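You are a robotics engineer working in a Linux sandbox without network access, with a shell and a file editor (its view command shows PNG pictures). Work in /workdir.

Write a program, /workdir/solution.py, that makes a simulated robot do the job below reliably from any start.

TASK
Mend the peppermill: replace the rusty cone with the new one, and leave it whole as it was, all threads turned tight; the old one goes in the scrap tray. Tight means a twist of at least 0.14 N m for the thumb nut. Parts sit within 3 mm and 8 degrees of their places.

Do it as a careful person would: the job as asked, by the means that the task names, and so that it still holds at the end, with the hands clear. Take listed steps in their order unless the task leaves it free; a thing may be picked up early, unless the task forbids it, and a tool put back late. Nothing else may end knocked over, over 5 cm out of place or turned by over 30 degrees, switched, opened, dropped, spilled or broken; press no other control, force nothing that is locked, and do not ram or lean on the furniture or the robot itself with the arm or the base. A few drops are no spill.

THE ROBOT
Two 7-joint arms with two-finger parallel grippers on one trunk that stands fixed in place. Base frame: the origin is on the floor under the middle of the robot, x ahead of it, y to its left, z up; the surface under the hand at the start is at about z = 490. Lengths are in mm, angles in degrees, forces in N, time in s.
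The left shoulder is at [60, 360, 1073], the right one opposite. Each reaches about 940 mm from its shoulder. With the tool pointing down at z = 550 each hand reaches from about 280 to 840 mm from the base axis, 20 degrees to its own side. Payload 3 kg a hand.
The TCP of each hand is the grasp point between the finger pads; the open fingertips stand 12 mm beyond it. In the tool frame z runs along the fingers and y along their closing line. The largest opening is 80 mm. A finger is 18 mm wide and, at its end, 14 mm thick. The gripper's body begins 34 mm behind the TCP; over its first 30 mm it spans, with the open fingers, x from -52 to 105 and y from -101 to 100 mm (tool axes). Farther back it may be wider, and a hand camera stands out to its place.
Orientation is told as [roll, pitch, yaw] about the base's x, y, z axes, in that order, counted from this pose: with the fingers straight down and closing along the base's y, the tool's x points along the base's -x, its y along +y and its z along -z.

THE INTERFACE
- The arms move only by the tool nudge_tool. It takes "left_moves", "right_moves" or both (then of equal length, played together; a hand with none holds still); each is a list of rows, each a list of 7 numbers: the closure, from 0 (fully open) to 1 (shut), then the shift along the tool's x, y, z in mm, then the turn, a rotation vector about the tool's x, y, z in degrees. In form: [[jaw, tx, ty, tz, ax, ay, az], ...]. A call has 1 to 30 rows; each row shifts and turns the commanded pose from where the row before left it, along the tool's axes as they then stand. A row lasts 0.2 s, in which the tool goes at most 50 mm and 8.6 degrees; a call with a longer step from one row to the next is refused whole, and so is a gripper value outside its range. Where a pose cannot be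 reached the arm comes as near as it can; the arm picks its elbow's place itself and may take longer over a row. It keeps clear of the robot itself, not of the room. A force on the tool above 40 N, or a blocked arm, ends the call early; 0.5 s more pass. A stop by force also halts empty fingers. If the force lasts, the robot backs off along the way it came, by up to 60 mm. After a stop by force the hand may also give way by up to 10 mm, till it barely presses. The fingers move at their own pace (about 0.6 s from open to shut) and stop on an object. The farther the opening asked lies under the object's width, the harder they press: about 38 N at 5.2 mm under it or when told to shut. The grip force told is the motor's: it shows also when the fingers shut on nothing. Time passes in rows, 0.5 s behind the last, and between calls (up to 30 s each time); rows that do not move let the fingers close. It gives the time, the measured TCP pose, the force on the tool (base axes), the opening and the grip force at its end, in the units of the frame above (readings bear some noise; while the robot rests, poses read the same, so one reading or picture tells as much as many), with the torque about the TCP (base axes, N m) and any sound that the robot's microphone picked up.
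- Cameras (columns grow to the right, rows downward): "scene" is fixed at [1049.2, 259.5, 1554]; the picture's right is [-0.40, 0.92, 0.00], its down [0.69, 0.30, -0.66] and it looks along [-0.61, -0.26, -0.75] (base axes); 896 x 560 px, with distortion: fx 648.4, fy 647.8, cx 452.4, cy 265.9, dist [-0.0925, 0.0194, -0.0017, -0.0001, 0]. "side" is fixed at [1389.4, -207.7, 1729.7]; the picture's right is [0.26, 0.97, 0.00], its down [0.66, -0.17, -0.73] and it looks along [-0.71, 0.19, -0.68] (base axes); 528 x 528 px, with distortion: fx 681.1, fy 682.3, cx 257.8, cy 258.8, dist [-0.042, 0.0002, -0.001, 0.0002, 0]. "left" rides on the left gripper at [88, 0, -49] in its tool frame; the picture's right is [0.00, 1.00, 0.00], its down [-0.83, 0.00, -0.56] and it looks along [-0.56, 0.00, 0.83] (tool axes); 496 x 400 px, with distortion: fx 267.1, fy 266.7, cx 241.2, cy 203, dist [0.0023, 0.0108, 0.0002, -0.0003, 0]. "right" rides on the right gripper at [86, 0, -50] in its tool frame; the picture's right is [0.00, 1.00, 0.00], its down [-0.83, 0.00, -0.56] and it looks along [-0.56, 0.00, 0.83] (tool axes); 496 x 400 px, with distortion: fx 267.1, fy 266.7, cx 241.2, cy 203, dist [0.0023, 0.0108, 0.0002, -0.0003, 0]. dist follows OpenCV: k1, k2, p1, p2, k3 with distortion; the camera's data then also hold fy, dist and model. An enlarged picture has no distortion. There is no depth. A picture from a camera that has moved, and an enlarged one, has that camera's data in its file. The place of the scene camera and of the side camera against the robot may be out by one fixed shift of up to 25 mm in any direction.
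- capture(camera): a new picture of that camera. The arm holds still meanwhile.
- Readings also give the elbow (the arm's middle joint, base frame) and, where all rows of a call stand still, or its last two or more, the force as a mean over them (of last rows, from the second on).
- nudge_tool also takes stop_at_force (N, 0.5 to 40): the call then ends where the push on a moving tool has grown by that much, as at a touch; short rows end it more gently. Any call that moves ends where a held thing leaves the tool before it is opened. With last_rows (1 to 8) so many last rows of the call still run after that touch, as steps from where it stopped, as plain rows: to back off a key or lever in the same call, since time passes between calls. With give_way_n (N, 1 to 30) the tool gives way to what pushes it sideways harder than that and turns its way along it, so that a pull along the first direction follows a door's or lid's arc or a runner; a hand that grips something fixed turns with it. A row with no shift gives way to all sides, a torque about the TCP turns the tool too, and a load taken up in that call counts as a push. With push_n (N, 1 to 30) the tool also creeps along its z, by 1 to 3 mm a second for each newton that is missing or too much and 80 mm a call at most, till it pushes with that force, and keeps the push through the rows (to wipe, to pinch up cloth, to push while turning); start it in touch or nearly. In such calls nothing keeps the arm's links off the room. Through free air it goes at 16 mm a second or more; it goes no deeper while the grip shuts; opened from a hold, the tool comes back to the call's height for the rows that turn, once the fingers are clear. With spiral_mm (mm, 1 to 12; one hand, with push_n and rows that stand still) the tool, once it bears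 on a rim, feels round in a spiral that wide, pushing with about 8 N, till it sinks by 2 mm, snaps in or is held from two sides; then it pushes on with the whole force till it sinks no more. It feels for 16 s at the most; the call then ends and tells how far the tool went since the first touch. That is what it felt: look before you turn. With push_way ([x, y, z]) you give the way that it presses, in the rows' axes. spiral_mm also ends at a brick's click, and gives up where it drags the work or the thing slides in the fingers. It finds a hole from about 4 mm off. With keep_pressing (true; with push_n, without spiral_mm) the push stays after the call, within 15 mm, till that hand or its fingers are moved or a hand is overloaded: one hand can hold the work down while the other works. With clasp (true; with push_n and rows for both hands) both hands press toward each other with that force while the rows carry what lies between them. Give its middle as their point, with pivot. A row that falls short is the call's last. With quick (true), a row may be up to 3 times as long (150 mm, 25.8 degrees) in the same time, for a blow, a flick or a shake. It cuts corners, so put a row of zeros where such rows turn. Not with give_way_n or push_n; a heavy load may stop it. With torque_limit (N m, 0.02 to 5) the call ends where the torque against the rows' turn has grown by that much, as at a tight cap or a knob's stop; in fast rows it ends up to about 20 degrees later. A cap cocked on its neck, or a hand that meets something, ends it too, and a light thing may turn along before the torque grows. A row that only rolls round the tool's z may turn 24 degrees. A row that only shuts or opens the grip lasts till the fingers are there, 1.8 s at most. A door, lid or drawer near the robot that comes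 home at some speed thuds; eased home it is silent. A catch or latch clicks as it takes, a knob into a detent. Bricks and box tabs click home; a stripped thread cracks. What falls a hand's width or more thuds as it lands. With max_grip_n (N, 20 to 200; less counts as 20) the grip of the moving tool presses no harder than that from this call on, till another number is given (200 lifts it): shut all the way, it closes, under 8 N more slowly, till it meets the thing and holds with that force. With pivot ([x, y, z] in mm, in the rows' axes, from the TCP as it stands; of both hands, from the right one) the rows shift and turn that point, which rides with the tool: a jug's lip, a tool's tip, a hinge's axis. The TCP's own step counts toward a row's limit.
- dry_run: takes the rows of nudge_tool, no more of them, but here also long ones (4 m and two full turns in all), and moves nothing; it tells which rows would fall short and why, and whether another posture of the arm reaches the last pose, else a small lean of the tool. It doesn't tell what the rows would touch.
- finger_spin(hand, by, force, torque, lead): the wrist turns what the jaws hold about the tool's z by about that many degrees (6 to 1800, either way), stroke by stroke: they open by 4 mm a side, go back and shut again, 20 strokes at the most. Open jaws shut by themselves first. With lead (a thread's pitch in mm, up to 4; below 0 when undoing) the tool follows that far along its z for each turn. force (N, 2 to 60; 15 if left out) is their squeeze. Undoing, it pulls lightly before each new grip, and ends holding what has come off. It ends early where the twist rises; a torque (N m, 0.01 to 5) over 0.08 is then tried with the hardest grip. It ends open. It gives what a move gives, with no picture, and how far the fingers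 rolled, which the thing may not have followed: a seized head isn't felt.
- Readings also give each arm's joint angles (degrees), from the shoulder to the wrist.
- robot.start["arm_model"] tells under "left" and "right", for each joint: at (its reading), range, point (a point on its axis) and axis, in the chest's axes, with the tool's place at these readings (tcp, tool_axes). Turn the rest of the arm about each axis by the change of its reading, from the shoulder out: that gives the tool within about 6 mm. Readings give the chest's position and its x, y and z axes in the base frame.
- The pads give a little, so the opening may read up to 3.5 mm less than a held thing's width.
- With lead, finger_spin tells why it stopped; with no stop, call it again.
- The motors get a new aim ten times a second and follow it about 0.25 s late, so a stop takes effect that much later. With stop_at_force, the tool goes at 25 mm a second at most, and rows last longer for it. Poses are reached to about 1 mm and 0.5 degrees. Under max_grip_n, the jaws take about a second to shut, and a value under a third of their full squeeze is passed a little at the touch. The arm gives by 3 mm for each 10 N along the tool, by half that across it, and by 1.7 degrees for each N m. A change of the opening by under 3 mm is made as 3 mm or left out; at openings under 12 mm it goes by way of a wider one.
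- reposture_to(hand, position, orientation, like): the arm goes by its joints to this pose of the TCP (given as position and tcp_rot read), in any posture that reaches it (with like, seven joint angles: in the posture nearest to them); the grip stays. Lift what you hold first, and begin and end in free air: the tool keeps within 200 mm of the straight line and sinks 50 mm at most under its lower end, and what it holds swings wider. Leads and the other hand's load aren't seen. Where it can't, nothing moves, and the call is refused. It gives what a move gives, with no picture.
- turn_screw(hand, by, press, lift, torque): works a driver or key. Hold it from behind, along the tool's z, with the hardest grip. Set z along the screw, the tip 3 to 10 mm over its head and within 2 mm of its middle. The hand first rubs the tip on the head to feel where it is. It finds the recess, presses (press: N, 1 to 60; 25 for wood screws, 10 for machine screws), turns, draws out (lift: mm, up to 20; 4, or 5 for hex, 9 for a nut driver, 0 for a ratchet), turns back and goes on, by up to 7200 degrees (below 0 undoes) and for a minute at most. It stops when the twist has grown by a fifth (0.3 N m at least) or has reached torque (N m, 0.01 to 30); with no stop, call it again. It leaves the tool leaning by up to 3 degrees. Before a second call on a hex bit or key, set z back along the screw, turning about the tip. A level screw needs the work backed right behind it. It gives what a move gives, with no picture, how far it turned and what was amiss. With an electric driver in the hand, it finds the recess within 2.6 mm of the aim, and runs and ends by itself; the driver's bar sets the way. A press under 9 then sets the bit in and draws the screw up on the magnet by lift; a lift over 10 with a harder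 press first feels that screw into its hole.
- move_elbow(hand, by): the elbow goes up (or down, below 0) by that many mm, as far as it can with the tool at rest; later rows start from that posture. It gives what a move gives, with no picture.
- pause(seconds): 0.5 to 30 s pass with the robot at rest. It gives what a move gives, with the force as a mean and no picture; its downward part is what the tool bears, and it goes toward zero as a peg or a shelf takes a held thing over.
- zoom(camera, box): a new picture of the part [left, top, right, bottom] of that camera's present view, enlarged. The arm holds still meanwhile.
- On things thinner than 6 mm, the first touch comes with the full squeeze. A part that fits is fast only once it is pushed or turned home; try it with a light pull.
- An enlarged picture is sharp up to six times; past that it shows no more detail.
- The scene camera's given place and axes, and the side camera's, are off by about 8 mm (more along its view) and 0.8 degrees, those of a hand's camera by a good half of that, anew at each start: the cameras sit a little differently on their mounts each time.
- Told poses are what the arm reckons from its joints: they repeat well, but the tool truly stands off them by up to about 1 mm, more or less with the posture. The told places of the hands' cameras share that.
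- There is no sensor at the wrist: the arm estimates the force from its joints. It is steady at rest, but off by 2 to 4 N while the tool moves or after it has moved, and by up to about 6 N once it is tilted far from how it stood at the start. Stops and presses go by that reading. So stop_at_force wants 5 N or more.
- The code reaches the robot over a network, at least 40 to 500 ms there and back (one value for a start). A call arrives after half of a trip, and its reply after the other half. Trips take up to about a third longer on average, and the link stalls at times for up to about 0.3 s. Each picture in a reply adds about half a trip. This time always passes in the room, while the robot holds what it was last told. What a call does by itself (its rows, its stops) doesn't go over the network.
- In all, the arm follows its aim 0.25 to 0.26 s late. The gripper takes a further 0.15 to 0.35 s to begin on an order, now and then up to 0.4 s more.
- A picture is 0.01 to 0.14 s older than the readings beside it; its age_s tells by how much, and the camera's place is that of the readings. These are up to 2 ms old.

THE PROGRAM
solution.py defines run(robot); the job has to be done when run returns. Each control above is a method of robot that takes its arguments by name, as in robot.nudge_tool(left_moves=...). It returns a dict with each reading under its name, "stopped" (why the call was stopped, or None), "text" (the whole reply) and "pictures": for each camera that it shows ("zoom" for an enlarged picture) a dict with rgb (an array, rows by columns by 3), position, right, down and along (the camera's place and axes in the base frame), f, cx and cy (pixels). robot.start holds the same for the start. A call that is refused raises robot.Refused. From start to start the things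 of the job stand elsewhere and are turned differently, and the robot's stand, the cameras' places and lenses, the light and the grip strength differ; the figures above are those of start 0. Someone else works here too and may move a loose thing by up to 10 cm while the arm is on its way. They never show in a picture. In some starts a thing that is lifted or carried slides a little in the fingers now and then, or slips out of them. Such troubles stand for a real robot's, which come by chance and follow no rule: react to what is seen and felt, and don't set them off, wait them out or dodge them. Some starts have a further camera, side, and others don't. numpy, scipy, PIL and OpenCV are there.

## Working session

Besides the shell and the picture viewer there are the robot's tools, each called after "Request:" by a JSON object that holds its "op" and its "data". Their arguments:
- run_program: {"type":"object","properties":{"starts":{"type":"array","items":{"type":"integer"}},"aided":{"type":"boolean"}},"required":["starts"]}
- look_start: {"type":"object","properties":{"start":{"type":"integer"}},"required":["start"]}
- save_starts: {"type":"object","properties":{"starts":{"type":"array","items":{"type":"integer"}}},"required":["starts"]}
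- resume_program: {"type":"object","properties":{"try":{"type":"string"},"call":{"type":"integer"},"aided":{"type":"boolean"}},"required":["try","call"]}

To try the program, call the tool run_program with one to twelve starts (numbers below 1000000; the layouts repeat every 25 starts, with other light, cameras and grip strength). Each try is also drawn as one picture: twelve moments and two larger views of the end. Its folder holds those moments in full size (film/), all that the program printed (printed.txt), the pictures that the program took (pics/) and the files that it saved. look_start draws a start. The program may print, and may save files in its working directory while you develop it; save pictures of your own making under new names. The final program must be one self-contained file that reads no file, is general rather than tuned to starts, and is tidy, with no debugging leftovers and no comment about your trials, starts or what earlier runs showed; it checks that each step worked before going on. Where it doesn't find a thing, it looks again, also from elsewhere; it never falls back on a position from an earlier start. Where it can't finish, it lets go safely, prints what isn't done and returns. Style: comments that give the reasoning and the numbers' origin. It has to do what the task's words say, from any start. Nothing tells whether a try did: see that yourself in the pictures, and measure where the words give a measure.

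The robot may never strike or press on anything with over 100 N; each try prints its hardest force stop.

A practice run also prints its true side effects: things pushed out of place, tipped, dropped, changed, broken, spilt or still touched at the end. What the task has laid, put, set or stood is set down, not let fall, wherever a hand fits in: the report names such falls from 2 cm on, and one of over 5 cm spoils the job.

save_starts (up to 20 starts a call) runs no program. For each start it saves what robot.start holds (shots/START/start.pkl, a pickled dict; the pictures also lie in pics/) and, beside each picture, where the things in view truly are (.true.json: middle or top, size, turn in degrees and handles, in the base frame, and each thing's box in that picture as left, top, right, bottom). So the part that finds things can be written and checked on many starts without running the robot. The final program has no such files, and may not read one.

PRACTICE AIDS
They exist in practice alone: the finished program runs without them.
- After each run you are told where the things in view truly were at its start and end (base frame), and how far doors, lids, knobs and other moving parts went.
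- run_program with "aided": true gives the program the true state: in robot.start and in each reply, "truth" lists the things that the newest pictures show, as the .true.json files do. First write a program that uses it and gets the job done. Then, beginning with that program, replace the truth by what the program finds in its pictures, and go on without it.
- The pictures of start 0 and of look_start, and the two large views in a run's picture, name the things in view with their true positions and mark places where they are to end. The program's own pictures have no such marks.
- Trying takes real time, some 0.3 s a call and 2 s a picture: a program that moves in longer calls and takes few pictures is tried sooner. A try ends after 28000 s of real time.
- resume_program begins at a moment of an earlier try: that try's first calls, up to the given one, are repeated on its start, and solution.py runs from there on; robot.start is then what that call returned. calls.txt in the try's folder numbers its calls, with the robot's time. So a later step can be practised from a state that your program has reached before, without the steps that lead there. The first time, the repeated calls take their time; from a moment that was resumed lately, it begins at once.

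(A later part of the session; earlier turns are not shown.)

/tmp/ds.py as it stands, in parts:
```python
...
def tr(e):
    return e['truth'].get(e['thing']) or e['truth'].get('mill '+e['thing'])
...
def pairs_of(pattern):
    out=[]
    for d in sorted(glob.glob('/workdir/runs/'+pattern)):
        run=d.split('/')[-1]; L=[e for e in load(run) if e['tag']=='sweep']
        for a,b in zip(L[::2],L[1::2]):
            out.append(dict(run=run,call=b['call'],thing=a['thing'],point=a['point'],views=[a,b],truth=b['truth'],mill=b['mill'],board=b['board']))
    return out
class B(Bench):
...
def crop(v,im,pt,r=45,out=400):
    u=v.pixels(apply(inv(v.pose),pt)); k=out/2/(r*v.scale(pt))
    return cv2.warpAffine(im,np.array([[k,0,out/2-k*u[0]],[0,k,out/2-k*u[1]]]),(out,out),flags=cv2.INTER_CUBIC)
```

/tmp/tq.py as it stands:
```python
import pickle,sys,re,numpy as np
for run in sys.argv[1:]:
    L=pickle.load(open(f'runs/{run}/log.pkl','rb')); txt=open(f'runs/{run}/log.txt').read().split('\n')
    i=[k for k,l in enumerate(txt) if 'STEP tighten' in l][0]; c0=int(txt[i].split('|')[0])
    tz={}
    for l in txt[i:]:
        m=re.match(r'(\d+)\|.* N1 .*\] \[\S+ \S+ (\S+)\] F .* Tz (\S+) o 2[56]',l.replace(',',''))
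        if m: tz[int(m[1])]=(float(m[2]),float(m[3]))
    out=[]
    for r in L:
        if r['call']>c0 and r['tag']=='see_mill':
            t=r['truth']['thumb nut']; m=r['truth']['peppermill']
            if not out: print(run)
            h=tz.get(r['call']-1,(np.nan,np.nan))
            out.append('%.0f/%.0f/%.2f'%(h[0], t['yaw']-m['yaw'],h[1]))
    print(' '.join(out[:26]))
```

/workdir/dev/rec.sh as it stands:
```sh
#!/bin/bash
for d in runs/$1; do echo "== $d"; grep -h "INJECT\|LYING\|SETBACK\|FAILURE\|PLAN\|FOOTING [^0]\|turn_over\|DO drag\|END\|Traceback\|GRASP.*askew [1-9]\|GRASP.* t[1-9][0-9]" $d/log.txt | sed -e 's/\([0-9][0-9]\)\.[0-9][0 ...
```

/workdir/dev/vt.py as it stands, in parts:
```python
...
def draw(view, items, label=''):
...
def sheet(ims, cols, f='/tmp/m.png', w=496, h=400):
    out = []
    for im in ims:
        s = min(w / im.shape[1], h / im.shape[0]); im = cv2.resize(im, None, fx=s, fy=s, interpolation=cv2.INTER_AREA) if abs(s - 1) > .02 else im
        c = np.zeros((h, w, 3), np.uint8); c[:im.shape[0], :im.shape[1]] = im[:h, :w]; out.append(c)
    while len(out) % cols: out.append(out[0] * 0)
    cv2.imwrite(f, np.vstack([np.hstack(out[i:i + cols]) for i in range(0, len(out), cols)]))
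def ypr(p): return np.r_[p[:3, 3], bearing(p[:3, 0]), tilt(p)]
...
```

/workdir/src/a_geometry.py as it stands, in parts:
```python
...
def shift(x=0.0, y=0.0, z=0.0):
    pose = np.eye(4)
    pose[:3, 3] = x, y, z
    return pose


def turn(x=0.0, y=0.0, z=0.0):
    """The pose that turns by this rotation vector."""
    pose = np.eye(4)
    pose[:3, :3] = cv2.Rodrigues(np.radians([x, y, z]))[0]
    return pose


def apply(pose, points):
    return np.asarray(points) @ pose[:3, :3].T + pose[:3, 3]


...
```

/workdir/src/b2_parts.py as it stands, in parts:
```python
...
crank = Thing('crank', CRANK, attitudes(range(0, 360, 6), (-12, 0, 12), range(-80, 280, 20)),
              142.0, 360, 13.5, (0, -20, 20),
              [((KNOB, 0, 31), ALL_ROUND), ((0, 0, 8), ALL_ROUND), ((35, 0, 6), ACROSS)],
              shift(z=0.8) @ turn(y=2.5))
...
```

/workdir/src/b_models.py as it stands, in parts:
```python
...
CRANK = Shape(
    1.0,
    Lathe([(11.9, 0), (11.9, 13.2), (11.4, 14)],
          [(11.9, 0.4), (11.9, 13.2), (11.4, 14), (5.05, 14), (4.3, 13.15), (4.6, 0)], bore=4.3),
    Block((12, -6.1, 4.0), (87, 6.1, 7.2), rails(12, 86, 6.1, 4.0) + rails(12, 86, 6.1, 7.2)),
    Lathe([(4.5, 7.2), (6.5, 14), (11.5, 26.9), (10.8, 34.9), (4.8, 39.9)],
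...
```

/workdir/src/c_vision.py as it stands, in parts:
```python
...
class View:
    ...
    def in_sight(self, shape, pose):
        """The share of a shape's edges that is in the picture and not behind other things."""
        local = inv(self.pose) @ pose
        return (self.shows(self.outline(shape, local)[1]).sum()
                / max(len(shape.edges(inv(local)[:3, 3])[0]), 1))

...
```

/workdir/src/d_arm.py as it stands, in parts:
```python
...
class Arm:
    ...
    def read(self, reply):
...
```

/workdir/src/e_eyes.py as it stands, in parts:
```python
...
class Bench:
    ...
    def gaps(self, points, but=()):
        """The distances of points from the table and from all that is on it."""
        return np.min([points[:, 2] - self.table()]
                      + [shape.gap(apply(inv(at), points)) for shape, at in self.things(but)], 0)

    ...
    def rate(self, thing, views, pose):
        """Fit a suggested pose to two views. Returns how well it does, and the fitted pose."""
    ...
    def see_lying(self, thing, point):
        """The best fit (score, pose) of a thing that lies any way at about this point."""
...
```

Request:
{"op": "run_program", "data": {"starts": [112,113,114,115,116,117,118,119,120,121,122,123], "aided": true}}

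```text
start 112: the program ran to its end; ended at 563 s after 309 calls; force stops 0; side effects: none; picture: runs/038_start112/film.png
truly, at the start (base frame, mm): peppermill middle [736.0, 92.0, 866.0], turned -109.0 degrees; new cone middle [708.0, 248.0, 806.0], turned 1.0 degrees; mill bridge middle [741.0, 91.0, 908.0], turned -109.0 degrees; setting wheel middle [741.0, 91.0, 921.0], turned -109.0 degrees; mill crank middle [727.0, 53.0, 946.0], turned -109.0 degrees; thumb nut middle [741.0, 91.0, 951.0], turned -109.0 degrees; rusty cone middle [741.0, 91.0, 894.0], turned -109.0 degrees; scrap tray top [623.0, -66.0, 788.0], turned -93.0 degrees; green work board middle [705.0, 89.0, 777.0], turned -93.0 degrees; scrap tray middle [623.0, -66.0, 795.0], turned -93.0 degrees
truly, at the end (base frame, mm): peppermill middle [737.0, 92.0, 866.0], turned -110.0 degrees; new cone middle [741.0, 91.0, 894.0], turned 1.0 degrees; mill bridge middle [741.0, 90.0, 908.0], turned -110.0 degrees; setting wheel middle [741.0, 91.0, 921.0], turned -110.0 degrees; mill crank middle [725.0, 54.0, 945.0], turned -114.0 degrees; thumb nut middle [741.0, 91.0, 951.0], turned -118.0 degrees; rusty cone middle [622.0, -66.0, 810.0], turned -109.0 degrees; scrap tray top [623.0, -66.0, 788.0], turned -93.0 degrees; green work board middle [705.0, 89.0, 777.0], turned -93.0 degrees; scrap tray middle [623.0, -66.0, 795.0], turned -93.0 degrees
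The mill is mended.

start 113: the program ran to its end; ended at 616 s after 316 calls; force stops 0; side effects: none; picture: runs/038_start113/film.png
truly, at the start (base frame, mm): peppermill middle [700.0, -32.0, 866.0], turned -99.0 degrees; new cone middle [729.0, 148.0, 806.0], turned -131.0 degrees; mill bridge middle [704.0, -32.0, 908.0], turned -99.0 degrees; setting wheel middle [704.0, -32.0, 921.0], turned -99.0 degrees; mill crank middle [698.0, -72.0, 945.0], turned -99.0 degrees; thumb nut middle [704.0, -32.0, 951.0], turned -99.0 degrees; rusty cone middle [704.0, -32.0, 894.0], turned -99.0 degrees; scrap tray top [692.0, -188.0, 788.0], turned -86.0 degrees; scrap tray middle [692.0, -188.0, 795.0], turned -86.0 degrees; green work board middle [755.0, -25.0, 777.0], turned -86.0 degrees
truly, at the end (base frame, mm): peppermill middle [700.0, -31.0, 866.0], turned -99.0 degrees; new cone middle [704.0, -32.0, 894.0], turned -139.0 degrees; mill bridge middle [704.0, -31.0, 908.0], turned -100.0 degrees; setting wheel middle [705.0, -32.0, 921.0], turned -102.0 degrees; mill crank middle [695.0, -71.0, 945.0], turned -103.0 degrees; thumb nut middle [704.0, -32.0, 951.0], turned -111.0 degrees; rusty cone middle [665.0, -188.0, 810.0], turned -101.0 degrees; scrap tray top [692.0, -188.0, 788.0], turned -86.0 degrees; green work board middle [755.0, -25.0, 777.0], turned -86.0 degrees
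The mill is mended.

start 114: the program ran to its end; ended at 763 s after 422 calls; force stops 0; side effects: none; picture: runs/038_start114/film.png
truly, at the start (base frame, mm): peppermill middle [688.0, -26.0, 866.0], turned -77.0 degrees; new cone middle [728.0, 105.0, 806.0], turned -108.0 degrees; mill bridge middle [693.0, -25.0, 908.0], turned -77.0 degrees; setting wheel middle [693.0, -25.0, 921.0], turned -77.0 degrees; mill crank middle [702.0, -64.0, 946.0], turned -77.0 degrees; thumb nut middle [693.0, -25.0, 951.0], turned -77.0 degrees; rusty cone middle [692.0, -25.0, 894.0], turned -77.0 degrees; scrap tray top [676.0, -188.0, 788.0], turned -85.0 degrees; scrap tray middle [676.0, -188.0, 795.0], turned -85.0 degrees; green work board middle [737.0, -25.0, 777.0], turned -85.0 degrees
truly, at the end (base frame, mm): peppermill middle [688.0, -26.0, 866.0], turned -78.0 degrees; new cone middle [693.0, -25.0, 894.0], turned -110.0 degrees; mill bridge middle [693.0, -25.0, 908.0], turned -78.0 degrees; setting wheel middle [693.0, -25.0, 921.0], turned -75.0 degrees; mill crank middle [699.0, -65.0, 945.0], turned -81.0 degrees; thumb nut middle [693.0, -25.0, 951.0], turned -69.0 degrees; rusty cone middle [650.0, -177.0, 810.0], turned -136.0 degrees; scrap tray top [676.0, -188.0, 788.0], turned -85.0 degrees; green work board middle [738.0, -25.0, 777.0], turned -85.0 degrees
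Trying again: the bridge slipped out of the fingers.
Trying again: the bridge slipped out of the fingers.
Trying again: the bridge slipped out of the fingers.
Trying again: the crank did not go down to its seat.
The mill is mended.

start 115: the program ran to its end; ended at 688 s after 367 calls; force stops 0; side effects: none; picture: runs/038_start115/film.png
truly, at the start (base frame, mm): peppermill middle [763.0, 19.0, 866.0], turned -96.0 degrees; new cone middle [775.0, 235.0, 806.0], turned 145.0 degrees; mill bridge middle [767.0, 18.0, 908.0], turned -96.0 degrees; setting wheel middle [767.0, 18.0, 921.0], turned -96.0 degrees; mill crank middle [763.0, -22.0, 945.0], turned -96.0 degrees; thumb nut middle [767.0, 18.0, 951.0], turned -96.0 degrees; rusty cone middle [767.0, 18.0, 894.0], turned -96.0 degrees; scrap tray top [731.0, -113.0, 788.0], turned -91.0 degrees
truly, at the end (base frame, mm): peppermill middle [762.0, 19.0, 866.0], turned -99.0 degrees; new cone middle [767.0, 19.0, 894.0], turned 142.0 degrees; mill bridge middle [767.0, 19.0, 908.0], turned -99.0 degrees; setting wheel middle [767.0, 19.0, 921.0], turned -98.0 degrees; mill crank middle [759.0, -21.0, 945.0], turned -101.0 degrees; thumb nut middle [767.0, 19.0, 951.0], turned -134.0 degrees; rusty cone middle [706.0, -96.0, 810.0], turned -37.0 degrees; scrap tray top [731.0, -113.0, 788.0], turned -91.0 degrees
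The mill is mended.

start 116: the program ran to its end; ended at 676 s after 367 calls; force stops 0; side effects: none; picture: runs/038_start116/film.png
truly, at the start (base frame, mm): peppermill middle [652.0, 98.0, 866.0], turned -69.0 degrees; new cone middle [701.0, 288.0, 806.0], turned -97.0 degrees; mill bridge middle [656.0, 100.0, 908.0], turned -69.0 degrees; setting wheel middle [656.0, 100.0, 921.0], turned -69.0 degrees; mill crank middle [670.0, 62.0, 946.0], turned -69.0 degrees; thumb nut middle [656.0, 100.0, 951.0], turned -69.0 degrees; rusty cone middle [656.0, 100.0, 894.0], turned -69.0 degrees; scrap tray top [625.0, -78.0, 788.0], turned -90.0 degrees; scrap tray middle [625.0, -78.0, 795.0], turned -90.0 degrees; green work board middle [700.0, 80.0, 777.0], turned -90.0 degrees
truly, at the end (base frame, mm): peppermill middle [649.0, 98.0, 866.0], turned -69.0 degrees; new cone middle [653.0, 100.0, 894.0], turned -91.0 degrees; mill bridge middle [653.0, 100.0, 908.0], turned -69.0 degrees; setting wheel middle [654.0, 100.0, 921.0], turned -70.0 degrees; mill crank middle [666.0, 62.0, 945.0], turned -71.0 degrees; thumb nut middle [653.0, 100.0, 951.0], turned -87.0 degrees; rusty cone middle [624.0, -79.0, 810.0], turned -69.0 degrees; scrap tray top [625.0, -78.0, 788.0], turned -90.0 degrees
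Trying again: the rusty cone slipped out of the fingers.
Trying again: the fingers did not close on the new cone.
The mill is mended.

start 117: the program ran to its end; ended at 680 s after 362 calls; force stops 1, the hardest at 40 N; side effects: none; picture: runs/038_start117/film.png
truly, at the start (base frame, mm): peppermill middle [678.0, 96.0, 866.0], turned -93.0 degrees; new cone middle [694.0, 280.0, 806.0], turned 80.0 degrees; mill bridge middle [682.0, 96.0, 908.0], turned -93.0 degrees; setting wheel middle [682.0, 96.0, 921.0], turned -93.0 degrees; mill crank middle [680.0, 55.0, 946.0], turned -93.0 degrees; thumb nut middle [682.0, 96.0, 951.0], turned -93.0 degrees; rusty cone middle [682.0, 96.0, 894.0], turned -93.0 degrees; scrap tray top [625.0, -55.0, 788.0], turned -88.0 degrees; scrap tray middle [625.0, -55.0, 795.0], turned -88.0 degrees
truly, at the end (base frame, mm): peppermill middle [677.0, 95.0, 866.0], turned -94.0 degrees; new cone middle [682.0, 95.0, 894.0], turned 84.0 degrees; mill bridge middle [682.0, 96.0, 908.0], turned -94.0 degrees; setting wheel middle [681.0, 95.0, 921.0], turned -96.0 degrees; mill crank middle [678.0, 55.0, 945.0], turned -95.0 degrees; thumb nut middle [681.0, 95.0, 951.0], turned -115.0 degrees; rusty cone middle [624.0, -55.0, 810.0], turned -73.0 degrees; scrap tray top [625.0, -55.0, 788.0], turned -88.0 degrees
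truly, parts that move: white mailer front wall turns from 90 (shut) to 0 (open) degrees: 0 at the start, 0 to 0 on the way, 0 at the end; white mailer left front ear turns from 90 (shut) to 0 (open) degrees: -0 at the start, -0 to -0 on the way, -0 at the end
The mill is mended.

start 118: the program ran to its end; ended at 775 s after 409 calls; force stops 0; side effects: none; picture: runs/038_start118/film.png
truly, at the start (base frame, mm): peppermill middle [738.0, 92.0, 866.0], turned -111.0 degrees; new cone middle [723.0, 258.0, 806.0], turned 45.0 degrees; mill bridge middle [742.0, 90.0, 908.0], turned -111.0 degrees; setting wheel middle [742.0, 90.0, 921.0], turned -111.0 degrees; mill crank middle [728.0, 52.0, 946.0], turned -111.0 degrees; thumb nut middle [742.0, 90.0, 951.0], turned -111.0 degrees; rusty cone middle [743.0, 90.0, 894.0], turned -111.0 degrees; scrap tray top [681.0, -85.0, 788.0], turned -91.0 degrees; scrap tray middle [681.0, -85.0, 795.0], turned -91.0 degrees
truly, at the end (base frame, mm): peppermill middle [738.0, 92.0, 866.0], turned -111.0 degrees; new cone middle [743.0, 91.0, 894.0], turned 44.0 degrees; mill bridge middle [743.0, 91.0, 908.0], turned -111.0 degrees; setting wheel middle [743.0, 90.0, 921.0], turned -113.0 degrees; mill crank middle [727.0, 53.0, 945.0], turned -113.0 degrees; thumb nut middle [742.0, 90.0, 951.0], turned -119.0 degrees; rusty cone middle [682.0, -86.0, 810.0], turned -111.0 degrees; scrap tray top [681.0, -85.0, 788.0], turned -91.0 degrees
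truly, parts that move: white mailer left front ear turns from 90 (shut) to 0 (open) degrees: -0 at the start, -0 to -0 on the way, -0 at the end
Trying again: the thumb nut is not tight.
The mill is mended.

start 119: the program ran to its end; ended at 1027 s after 480 calls; force stops 0; side effects: none; picture: runs/038_start119/film.png
truly, at the start (base frame, mm): peppermill middle [715.0, 42.0, 866.0], turned -79.0 degrees; new cone middle [719.0, 216.0, 806.0], turned -85.0 degrees; mill bridge middle [720.0, 43.0, 908.0], turned -79.0 degrees; setting wheel middle [720.0, 43.0, 921.0], turned -79.0 degrees; mill crank middle [727.0, 4.0, 946.0], turned -79.0 degrees; thumb nut middle [720.0, 43.0, 951.0], turned -79.0 degrees; rusty cone middle [720.0, 43.0, 894.0], turned -79.0 degrees; scrap tray top [700.0, -122.0, 788.0], turned -80.0 degrees; scrap tray middle [700.0, -122.0, 795.0], turned -80.0 degrees; green work board middle [747.0, 47.0, 777.0], turned -80.0 degrees
truly, at the end (base frame, mm): peppermill middle [723.0, 35.0, 866.0], turned -71.0 degrees; new cone middle [727.0, 37.0, 894.0], turned -99.0 degrees; mill bridge middle [727.0, 37.0, 908.0], turned -71.0 degrees; setting wheel middle [727.0, 37.0, 921.0], turned -67.0 degrees; mill crank middle [739.0, -2.0, 945.0], turned -73.0 degrees; thumb nut middle [727.0, 37.0, 951.0], turned -90.0 degrees; rusty cone middle [676.0, -127.0, 810.0], turned -71.0 degrees; scrap tray top [700.0, -122.0, 788.0], turned -80.0 degrees
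truly, parts that move: white mailer left front ear turns from 90 (shut) to 0 (open) degrees: -0 at the start, -0 to -0 on the way, -0 at the end
Trying again: the crank slipped out of the fingers.
Trying again: the fingers did not close on the crank.
Trying again: the mill had been moved.
Trying again: the crank did not come free.
Trying again: the new cone slipped out of the fingers.
Trying again: the new cone slipped out of the fingers.
The mill is mended.

start 120: the program ran to its end; ended at 783 s after 389 calls; force stops 0; side effects: none; picture: runs/038_start120/film.png
truly, at the start (base frame, mm): peppermill middle [708.0, 14.0, 866.0], turned -93.0 degrees; new cone middle [737.0, 152.0, 806.0], turned 88.0 degrees; mill bridge middle [712.0, 13.0, 908.0], turned -93.0 degrees; setting wheel middle [712.0, 13.0, 921.0], turned -93.0 degrees; mill crank middle [710.0, -27.0, 946.0], turned -93.0 degrees; thumb nut middle [712.0, 13.0, 951.0], turned -93.0 degrees; rusty cone middle [712.0, 14.0, 894.0], turned -93.0 degrees; scrap tray top [675.0, -178.0, 788.0], turned -90.0 degrees; scrap tray middle [675.0, -178.0, 795.0], turned -90.0 degrees; green work board middle [750.0, -20.0, 777.0], turned -90.0 degrees
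truly, at the end (base frame, mm): peppermill middle [708.0, 14.0, 866.0], turned -94.0 degrees; new cone middle [713.0, 14.0, 894.0], turned 87.0 degrees; mill bridge middle [713.0, 15.0, 908.0], turned -95.0 degrees; setting wheel middle [713.0, 14.0, 921.0], turned -111.0 degrees; mill crank middle [710.0, -26.0, 945.0], turned -95.0 degrees; thumb nut middle [713.0, 14.0, 951.0], turned -109.0 degrees; rusty cone middle [651.0, -178.0, 810.0], turned 127.0 degrees; scrap tray top [675.0, -178.0, 788.0], turned -90.0 degrees
Trying again: the setting wheel slipped out of the fingers.
Trying again: the thumb nut slipped out of the fingers.
The mill is mended.

start 121: the program ran to its end; ended at 613 s after 312 calls; force stops 0; side effects: none; picture: runs/038_start121/film.png
truly, at the start (base frame, mm): peppermill middle [717.0, 37.0, 866.0], turned -78.0 degrees; new cone middle [724.0, 183.0, 806.0], turned -92.0 degrees; mill bridge middle [721.0, 38.0, 908.0], turned -78.0 degrees; setting wheel middle [721.0, 38.0, 921.0], turned -78.0 degrees; mill crank middle [730.0, -1.0, 946.0], turned -78.0 degrees; thumb nut middle [721.0, 38.0, 951.0], turned -78.0 degrees; rusty cone middle [721.0, 38.0, 894.0], turned -78.0 degrees; scrap tray top [678.0, -123.0, 788.0], turned -92.0 degrees; scrap tray middle [678.0, -123.0, 795.0], turned -92.0 degrees
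truly, at the end (base frame, mm): peppermill middle [716.0, 37.0, 866.0], turned -78.0 degrees; new cone middle [721.0, 38.0, 894.0], turned -91.0 degrees; mill bridge middle [721.0, 38.0, 908.0], turned -78.0 degrees; setting wheel middle [721.0, 38.0, 921.0], turned -80.0 degrees; mill crank middle [727.0, -2.0, 945.0], turned -82.0 degrees; thumb nut middle [721.0, 38.0, 951.0], turned -108.0 degrees; rusty cone middle [678.0, -123.0, 810.0], turned -78.0 degrees; scrap tray top [678.0, -123.0, 788.0], turned -92.0 degrees
The mill is mended.

start 122: the program ran to its end; ended at 723 s after 376 calls; force stops 0; side effects: none; picture: runs/038_start122/film.png
truly, at the start (base frame, mm): peppermill middle [770.0, 148.0, 866.0], turned -83.0 degrees; new cone middle [770.0, 343.0, 806.0], turned -66.0 degrees; mill bridge middle [775.0, 149.0, 908.0], turned -83.0 degrees; setting wheel middle [775.0, 149.0, 921.0], turned -83.0 degrees; mill crank middle [779.0, 108.0, 946.0], turned -83.0 degrees; thumb nut middle [775.0, 149.0, 951.0], turned -83.0 degrees; rusty cone middle [775.0, 149.0, 894.0], turned -83.0 degrees; scrap tray top [725.0, -28.0, 788.0], turned -90.0 degrees; scrap tray middle [725.0, -28.0, 795.0], turned -90.0 degrees
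truly, at the end (base frame, mm): peppermill middle [771.0, 148.0, 866.0], turned -84.0 degrees; new cone middle [776.0, 149.0, 894.0], turned -67.0 degrees; mill bridge middle [775.0, 149.0, 908.0], turned -83.0 degrees; setting wheel middle [776.0, 148.0, 921.0], turned -65.0 degrees; mill crank middle [777.0, 108.0, 945.0], turned -87.0 degrees; thumb nut middle [775.0, 148.0, 951.0], turned -126.0 degrees; rusty cone middle [725.0, -28.0, 810.0], turned -84.0 degrees; scrap tray top [725.0, -28.0, 788.0], turned -90.0 degrees
Trying again: the bridge slipped out of the fingers.
Trying again: the setting wheel slipped out of the fingers.
The mill is mended.

start 123: the program ran to its end; ended at 898 s after 405 calls; force stops 0; side effects: none; picture: runs/038_start123/film.png
truly, at the start (base frame, mm): peppermill middle [792.0, 77.0, 866.0], turned -132.0 degrees; new cone middle [771.0, 257.0, 806.0], turned 117.0 degrees; mill bridge middle [796.0, 74.0, 908.0], turned -132.0 degrees; setting wheel middle [796.0, 74.0, 921.0], turned -132.0 degrees; mill crank middle [769.0, 44.0, 946.0], turned -132.0 degrees; thumb nut middle [796.0, 74.0, 951.0], turned -132.0 degrees; rusty cone middle [796.0, 74.0, 894.0], turned -132.0 degrees; scrap tray top [728.0, -101.0, 788.0], turned -92.0 degrees; scrap tray middle [728.0, -101.0, 795.0], turned -92.0 degrees
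truly, at the end (base frame, mm): peppermill middle [792.0, 77.0, 866.0], turned -132.0 degrees; new cone middle [796.0, 74.0, 894.0], turned 116.0 degrees; mill bridge middle [796.0, 74.0, 908.0], turned -132.0 degrees; setting wheel middle [795.0, 74.0, 921.0], turned -135.0 degrees; mill crank middle [768.0, 45.0, 945.0], turned -134.0 degrees; thumb nut middle [796.0, 74.0, 951.0], turned 45.0 degrees; rusty cone middle [702.0, -100.0, 810.0], turned -124.0 degrees; scrap tray top [728.0, -101.0, 788.0], turned -92.0 degrees
truly, parts that move: white mailer back wall turns from 90 (shut) to 0 (open) degrees: -0 at the start, -0 to -0 on the way, -0 at the end; white mailer left front ear turns from 90 (shut) to 0 (open) degrees: -0 at the start, -0 to -0 on the way, -0 at the end
Trying again: the thumb nut slipped out of the fingers.
The mill is mended.
```

```bash
cd /workdir; python3 dev/tq.py '038_*' | grep -v "^  "; dev/rec.sh '038_*' 175 | grep -v "score 0\.[0-2]\|score -\|tray\|END\|new cone.*t0\]"
```

```text
== 038_start112
rise -0.0 1.1 2.4 3.4 4.2 5.3 6.6 | 6.4 5.5 4.4 3.2 2.3 1.3 0.5 T 0.4  idle -0.00
== 038_start113
rise 0.0 1.2 2.1 3.3 4.2 5.2 6.2 | 6.4 5.4 4.4 3.3 2.4 1.3 0.5 T 0.5  idle -0.08
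== 038_start114
rise 0.3 1.4 2.6 3.5 4.5 5.5 6.6 | 6.7 5.6 4.6 3.3 2.5 1.3 0.9 T 0.5 C T 0.2  idle 0.03
== 038_start115
rise 0.1 1.2 2.2 3.3 4.2 5.5 6.6 | 6.5 5.9 4.8 3.9 2.8 1.8 0.8 0.5 T 0.5 C T 0.3  idle 0.03
== 038_start116
rise -0.1 1.2 2.3 3.4 4.4 5.5 6.5 | 6.5 5.4 4.4 3.4 2.3 1.3 0.4 T 0.3 C T 0.2  idle 0.13
== 038_start117
rise 0.2 1.2 2.3 3.4 4.3 5.3 6.5 | 6.5 5.5 4.5 3.4 2.4 1.3 0.8 T 0.7 C T 0.4  idle -0.05
== 038_start118
rise 0.0 1.2 2.2 3.3 4.2 5.4 6.3 | 6.4 5.4 4.3 3.3 2.2 T 1.4 0.3 C T 0.2  idle 0.14
== 038_start119
rise 0.1 1.3 2.3 3.4 4.4 5.5 6.5 | 6.4 5.4 4.4 3.3 2.3 1.2 0.5 T 0.6 C T 0.2  idle 0.24
== 038_start120
rise 0.2 1.3 2.5 3.4 4.5 5.6 6.6 | 6.6 5.5 4.5 3.5 2.4 1.4 0.6 T 0.6 C T 0.4  idle -0.02
== 038_start121
rise 0.3 1.2 2.4 3.4 4.5 5.5 6.6 | 6.6 5.6 4.5 3.5 2.5 1.4 0.7 T 0.6  idle 0.04
== 038_start122
rise 0.3 1.2 2.4 3.5 4.6 5.4 6.6 | 6.5 5.5 4.4 3.4 2.4 1.3 0.7 T 0.7  idle 0.08
== 038_start123
rise 0.2 1.3 2.2 3.2 4.2 5.4 6.5 | 6.6 5.5 4.4 3.4 2.3 1.2 0.6 T 0.6 C T 0.2  idle 0.01
== runs/038_start112
== runs/038_start113
== runs/038_start114
175|332 SETBACK the bridge slipped out of the fingers
182|344 LYING bridge at [413. -39. 793.] score 0.70 [419 -56 770 y104.4 t0] gap 0.0 truth [421, -55, 776] tilt 0 off [-1. -1. 1.2] 43s
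190|378 SETBACK the bridge slipped out of the fingers
197|390 LYING bridge at [438. -35. 793.] score 0.71 [442 -53 770 y104.1 t0] gap 0.0 truth [443, -52, 776] tilt 0 off [-0.6 -1.3 1.2] 32s
205|423 SETBACK the bridge slipped out of the fingers
212|435 LYING bridge at [440. -34. 793.] score 0.70 [447 -51 770 y103.8 t0] gap 0.0 truth [449, -51, 776] tilt 0 off [-1. -0.9 1.2] 31s
261|536 SETBACK the crank did not go down to its seat
== runs/038_start115
== runs/038_start116
142|294 SETBACK the rusty cone slipped out of the fingers
170|340 SETBACK the fingers did not close on the new cone
== runs/038_start117
== runs/038_start118
326|642 SETBACK the thumb nut is not tight
== runs/038_start119
104|209 SETBACK the crank slipped out of the fingers
122|286 LYING crank at [685. 67. 896.] score 0.59 [684 79 915 y-78.2 t175.8] gap -3.8 truth [692, 41, 921] tilt 3 off [ -0.3 0.9 -27.9] 46s
122|286 PLAN proper_grasp none 0.0
122|286 PLAN makeshift_grasp ok 10.0
124|321 GRASP crank [685 79 915 y-77.7 t175.4] tool [682 74 916 -17 4.5 1.13] askew 180 truth [692, 41, 921] tilt 3 off [ 1.1 1.6 -28.7]
130|330 SETBACK the fingers did not close on the crank
137|339 SETBACK the mill had been moved
155|421 LYING crank at [696. 55. 896.] score 0.69 [688 73 904 y-61.9 t2.5] gap -0.5 truth [709, 39, 920] tilt 7 off [-1. -0.8 2.8] 39s
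155|421 PLAN proper_grasp none 0.0
157|449 GRASP crank [689 74 904 y-62.1 t6.4] tool [729 2.46 928 -76 -1.54 5.07] askew 4 truth [709, 39, 920] tilt 7 off [ 0.9 -0.6 1. ]
165|461 SETBACK the crank did not come free
175|478 LYING crank at [697. 54. 896.] score 0.75 [687 78 904 y-58.4 t18.8] gap 0.0 truth [704, 40, 917] tilt 19 off [ 0.1 -0.4 0.9] 32s
175|478 PLAN proper_grasp none 0.0
175|478 DO drag crank
178|511 GRASP crank [686 77 903 y-58.3 t19.3] tool [722 2.02 922 60 12 -9.25] askew 4 truth [704, 40, 917] tilt 19 off [-0.3 -1.1 0.5]
196|544 LYING crank at [526. 157. 792.] score 0.73 [528 157 770 y-145.7 t2.5] gap 0.0 truth [494, 135, 789] tilt 3 off [ 0.5 -0.5 0. ] 30s
265|697 SETBACK the new cone slipped out of the fingers
276|713 SETBACK the new cone slipped out of the fingers
== runs/038_start120
192|422 SETBACK the setting wheel slipped out of the fingers
199|436 LYING setting wheel at [472. 47. 793.] score 0.66 [474 45 770 y-135.5 t0] gap 0.0 truth [474, 46, 775] tilt 0 off [ 1. -0.8 0.7] 21s
241|524 SETBACK the thumb nut slipped out of the fingers
248|538 LYING thumb nut at [545. 64. 793.] score 0.76 [552 60 770 y-20.0 t0] gap 0.0 truth [551, 61, 781] tilt 0 off [ 1.3 -0.8 0.8] 12s
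== runs/038_start121
== runs/038_start122
130|258 SETBACK the bridge slipped out of the fingers
137|270 LYING bridge at [524. 140. 792.] score 0.67 [525 140 783 y74.8 t179.4] gap 0.0 truth [525, 141, 776] tilt 180 off [ 0. -0.2 0.6] 28s
137|270 PLAN proper_grasp none 0.0
139|295 GRASP bridge [525 140 782 y74.7 t179.9] tool [ 525.7 140.9 782 -105 -0.08 -0.06] askew 180 truth [525, 141, 776] tilt 180 off [ 0.7 -0.1 -0.1]
145|303 DO turn_over bridge
168|366 LYING bridge at [483. 134. 792.] score 0.71 [487 116 769 y90.3 t0] gap 0.0 truth [487, 117, 776] tilt 0 off [ 0.3 -0.4 0.4] 42s
239|506 SETBACK the setting wheel slipped out of the fingers
246|519 LYING setting wheel at [581. 103. 792.] score 0.66 [583 101 769 y-14.2 t0] gap 0.0 truth [584, 102, 775] tilt 0 off [-0.1 -0.4 -0. ] 12s
== runs/038_start123
227|524 SETBACK the thumb nut slipped out of the fingers
234|540 LYING thumb nut at [545. 110. 791.] score 0.78 [543 110 790 y156.9 t161.3] gap 0.0 truth [548, 110, 781] tilt 161 off [-0.8 0.4 -0.8] 10s
234|540 PLAN proper_grasp none 0.0
236|554 GRASP thumb nut [543 111 791 y-100.0 t161.5] tool [546 111 783 -10 2.2 -2.76] askew 164 truth [548, 110, 781] tilt 161 off [-0.5 1.1 -0.4]
242|564 DO turn_over thumb nut
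264|628 LYING thumb nut at [596. 126. 791.] score 0.73 [603 121 769 y-140.6 t0] gap 0.0 truth [604, 122, 781] tilt 0 off [-0.8 -0.5 -0.8] 14s
```

```bash
cd /workdir; grep -B7 -A3 "passed its limit" runs/038_start117/log.txt | cut -c1-200; echo; grep -B14 "SETBACK the fingers did not close on the new" runs/038_start116/log.txt | grep -v " N[0-9]" | cut -c1-220; grep -A9 "SETBACK the fingers did not close on the new" runs/038_start116/log.txt | grep LYING | cut -c1-200; echo; grep -B14 "SETBACK the fingers did not close on the new" runs/036_start104/log.txt | grep -v " N[0-9]" | cut -c1-220;  grep -A9 "SETBACK the fingers did not close on the new" runs/036_start104/log.txt | grep LYING | cut -c1-200; echo; grep -B12 -A8 "SETBACK the crank did not go" runs/038_start114/log.txt | cut -c1-170
```

```text
103|218 HOLD crank [-0.04  0.02 -0.39 -0.1   0.    0.2 ] -> [-1.01  0.87 -1.42  0.13  4.36  0.3 ]
103|218 DO set_on_table crank
103|218 FOOTING 0
104|224  N24  [491.0, 207.9, 834.4] [0.4, -4.5, 178.0] F [1.2, 0.8, -0.6] Tz -0.06 o 22.6 42.3 
105|227  N10 {'stop_at_force': 6.0} [490.8, 208.0, 794.3] [0.4, -4.5, 178.0] F [0.4, 0.3, 0.1] Tz 0.27 o 22.6 42.1 
106|229  N8 {'stop_at_force': 6.0} [491.1, 207.6, 782.8] [0.3, -4.4, 178.0] F [-0.1, 0.6, 4.1] Tz 0.08 o 22.6 41.4 
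106|229 CONTACT -inf
107|230  N1  [490.6, 207.6, 782.9] [0.1, -4.3, 178.1] F [1.2, -0.3, 0.7] Tz -0.03 o 36.6 0.1 ['stopped in row 1 (left hand): the force on the tool passed its limit at 40 N (the readings are from after
108|232  N5  [491.4, 207.3, 837.7] [0.2, -4.3, 178.0] F [-0.8, 0.3, 0.1] Tz 0.0 o 36.6 0.0 
108|232 RESID [0.82 0.27 0.14] 0.09
108|232 STEP park setting wheel

161|326 RESID [ 0.26 -0.63  0.3 ] 0.16
162|326 SEE see_close CONE 0.76 [623.46 -79.51 788.28 y-0.0 t0.4] 0.2s
162|326 STEP put_on new cone
162|326 DO pick_up new cone
163|332 RESID [-0.23  0.23 -1.03] 0.2
164|332 SEE see_close CONE 0.70 [700.71 287.20 784.32 y105.0 t0.1] 0.2s
164|332 GRASP new cone [700.71 287.20 784.32 y105.0 t0.1] tool [700.63 287.24 829.32 -29.98  -0.05  -0.1 ] askew 0 truth [701.0, 288.0, 806.0] tilt 0 off [-0.3 -0.8  0.3]
170|340 SETBACK the fingers did not close on the new cone
177|353 LYING new cone at [753. 235. 792.] score 0.57 [763.63 233.39 784.47 y-60.0 t0.0] gap 0.0 truth [765.0, 234.0, 806.0] tilt 0 off [-1.4 -0.6  0.5] 22s

168|369 RESID [-0.08  0.62  0.47] 0.22
171|375 LYING new cone at [641. 359. 792.] score 0.56 [655.10 355.59 770.47 y-24.0 t0.0] gap 0.0 truth [655.0, 355.0, 792.0] tilt 0 off [0.1 0.6 0.5] 15s
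173|385 SEE see_close CONE 0.09 [646.14 353.29 770.46 y-24.0 t0.0] 0.1s
173|385 GRASP new cone [655.10 355.59 770.47 y-24.0 t0.0] tool [ 655.1   355.59  815.47 -114.      0.      0.  ] askew 0 truth [743.0, 404.0, 792.0] tilt 0 off [-87.9 -48.4   0.5]
179|395 SETBACK the fingers did not close on the new cone
186|410 LYING new cone at [696. 329. 792.] score 0.06 [693.76 286.67 790.14 y-84.5 t109.8] gap -1.4 truth [743.0, 404.0, 792.0] tilt 0 off [ -69.8 -119.3   -9.3] 13s

252|521  N1  [516.7, 86.5, 785.0] [-0.1, 2.0, -164.7] F [-2.4, -0.2, -0.1] Tz 0.13 o 22.6 41.9 
253|523  N7 {'stop_at_force': 10.0} [515.6, 86.2, 812.4] [-0.1, 2.1, -164.7] F [-0.4, 0.0, -2.9] Tz 0.07 o 22.6 42.1 
254|528  N21  [690.5, -24.9, 975.1] [0.3, -0.1, -76.3] F [-0.6, -0.1, -0.6] Tz 0.06 o 22.6 41.8 
255|528 SEE see_mill MILL 0.67 [691.53 -25.61 784.39 y103.8 t0.0] 0.1s
256|528 SEE tight CRANK 0.60 [690.93 -25.54 961.14 y-76.7 t0.9]
256|528 SEE see_hold CRANK 0.62 [690.90 -25.44 961.14 y-76.7 t1.2] 0.5s
256|528 HOLD crank [-0.69  0.01  0.29  0.08  0.02  0.07] -> [-0.92  0.2   0.46  0.43  0.91  0.01]
257|530  N4  [691.3, -24.7, 967.1] [-0.3, -0.9, -75.8] F [-1.0, -0.2, -1.6] Tz -0.07 o 22.6 41.6 
258|531  N3  [691.4, -24.7, 967.2] [-0.2, -0.9, -75.8] F [-1.0, 0.0, -1.6] Tz -0.07 o 22.6 42.2 
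259|533  N8 {'stop_at_force': 14.0} [691.3, -24.3, 954.3] [-0.2, -0.9, -75.8] F [-1.2, -0.9, -1.7] Tz -0.02 o 22.6 42.0 
260|535  N3 {'stop_at_force': 9.0} [691.7, -24.8, 949.3] [-0.3, -0.9, -75.8] F [-1.8, 0.2, -1.8] Tz -0.19 o 22.6 41.8 ['stopped in row 3 (left hand): TOUCH']
261|536  N5 {'stop_at_force': 10.0} [691.1, -24.7, 967.4] [-0.3, -0.9, -75.8] F [-0.6, -2.3, -2.1] Tz -0.15 o 22.6 41.7 
261|536 SETBACK the crank did not go down to its seat
262|538  N4  [691.2, -24.6, 975.3] [-0.2, -0.9, -75.8] F [-0.2, -1.4, -2.2] Tz -0.08 o 22.6 42.3 
263|538 SEE see_mill MILL 0.68 [691.39 -25.87 784.31 y103.9 t0.0] 0.3s
264|538 SEE tight CRANK 0.60 [691.64 -25.56 961.48 y-76.2 t0.3]
264|538 SEE see_hold CRANK 0.60 [691.62 -25.52 961.48 y-76.2 t0.5] 0.8s
264|538 HOLD crank [-0.92  0.2   0.46  0.43  0.91  0.01] -> [-1.1   0.23  0.34  0.35  1.2  -0.03]
265|540  N4  [691.3, -25.5, 967.3] [0.2, -1.3, -75.8] F [-0.2, -0.1, -2.1] Tz 0.09 o 22.6 42.3 
265|540 RESID [-0.73  0.23 -0.16] 0.25
266|541  N3  [691.3, -25.5, 967.3] [0.2, -1.3, -75.8] F [0.1, -0.2, -2.1] Tz 0.08 o 22.6 41.7 
```

```bash
cd /workdir; grep "LYING" runs/038_start119/log.txt | head -12 | cut -c1-200; cat > /tmp/t1.py <<'E'
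exec(open('/tmp/ds.py').read())
P=[e for e in pairs_of('038_start119') if e['thing']=='crank' and e['call']<=122]
ims=[]
for e in P[-2:]:
    b=B(e); crank.waists=(); sc,pose=b.see_lying(crank,e['point']); print(e['call'],sc,ypr(pose))
    V=b.V
    ims+=[crop(v,draw(v,[(CRANK,pose)]),apply(pose,CRANK.middle),r=75) for v in V]
    for w in (5.6,7):
        s,q=b.rate(crank,V,pose@shift(z=2*w)@turn(x=180)); print(w,round(s,2),ypr(q),apply(q,CRANK.middle),b.gaps(apply(q,CRANK.points)).min(),[v.in_sight(CRANK,q) for v in V])
    ims+=[crop(v,draw(v,[(CRANK,q)]),apply(q,CRANK.middle),r=75) for v in V]
print(tr(e))
sheet(ims,4,w=400,h=400)
E
python3 /tmp/t1.py
```

```text
26|55 LYING scrap tray at [ 776. -141.  793.] score 0.90 [700.66 -122.69 784.61 y99.8 t0.0] gap -0.0 truth [700.0, -122.0, 795.0] tilt 0 off [ 0.7 -0.7  0.5] 17s
32|70 LYING new cone at [729. 215. 793.] score 0.58 [719.58 215.85 784.61 y156.0 t0.0] gap 0.0 truth [719.0, 216.0, 806.0] tilt 0 off [ 0.6 -0.2  0.6] 20s
114|227 LYING crank at [569. 128. 792.] score 0.26 [574.21 162.14 796.66 y-84.6 t118.6] gap -0.0 truth [692.0, 41.0, 921.0] tilt 3 off [-131.2   78.8 -123.6] 29s
118|257 LYING crank at [637.  64. 792.] score 0.24 [612.98 -33.94 785.55 y99.7 t89.0] gap -3.8 truth [692.0, 41.0, 921.0] tilt 3 off [-105.4  -39.2 -136. ] 50s
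122|286 LYING crank at [685.  67. 896.] score 0.59 [684.19 79.35 915.83 y-78.2 t175.8] gap -3.8 truth [692.0, 41.0, 921.0] tilt 3 off [ -0.3   0.9 -27.9] 46s
147|355 LYING crank at [692. 104. 792.] score -0.22 [664.12 74.05 794.76 y21.4 t137.3] gap -8.6 truth [709.0, 39.0, 920.0] tilt 7 off [ -10.3   62.5 -130.1] 33s
151|388 LYING crank at [578.  93. 792.] score 0.25 [574.94 160.20 796.70 y-84.4 t117.4] gap -0.0 truth [709.0, 39.0, 920.0] tilt 7 off [-147.5   78.9 -121.9] 36s
155|421 LYING crank at [696.  55. 896.] score 0.69 [688.88 73.96 904.64 y-61.9 t2.5] gap -0.5 truth [709.0, 39.0, 920.0] tilt 7 off [-1.  -0.8  2.8] 39s
175|478 LYING crank at [697.  54. 896.] score 0.75 [687.10 78.45 904.54 y-58.4 t18.8] gap 0.0 truth [704.0, 40.0, 917.0] tilt 19 off [ 0.1 -0.4  0.9] 32s
196|544 LYING crank at [526. 157. 792.] score 0.73 [528.04 157.34 770.84 y-145.7 t2.5] gap 0.0 truth [494.0, 135.0, 789.0] tilt 3 off [ 0.5 -0.5  0. ] 30s
118 0.23620503259721415 [612.98 -33.94 785.55  99.72  88.97]
5.6 -0.12 [595.74 -35.47 795.78  94.99  90.44] [612.19   5.37 789.81] -6.969046861191828 [np.float64(1.0), np.float64(0.678391959798995)]
7 -2.28 [598.38 -54.53 758.17  93.66  88.73] [615.79 -14.38 750.47] -39.147704038009465 [np.float64(1.0), np.float64(0.5097690941385435)]
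122 0.5911487957678537 [684.19  79.35 917.83 -78.23 175.82]
5.6 0.69 [683.96  80.26 903.59 -78.33   2.37] [692.07  40.58 921.89] -0.7436973261975481 [np.float64(1.0), np.float64(0.9270516717325228)]
7 0.69 [683.95  80.26 903.59 -78.33   2.38] [692.07  40.58 921.89] -0.7416896573197391 [np.float64(1.0), np.float64(0.9270516717325228)]
{'name': 'mill crank', 'centre': [692.0, 41.0, 921.0], 'size': [104.0, 23.0, 41.0], 'yaw': -78.0, 'tilt': 3, 'foot_top_z': [898.0, 944.0]}
```

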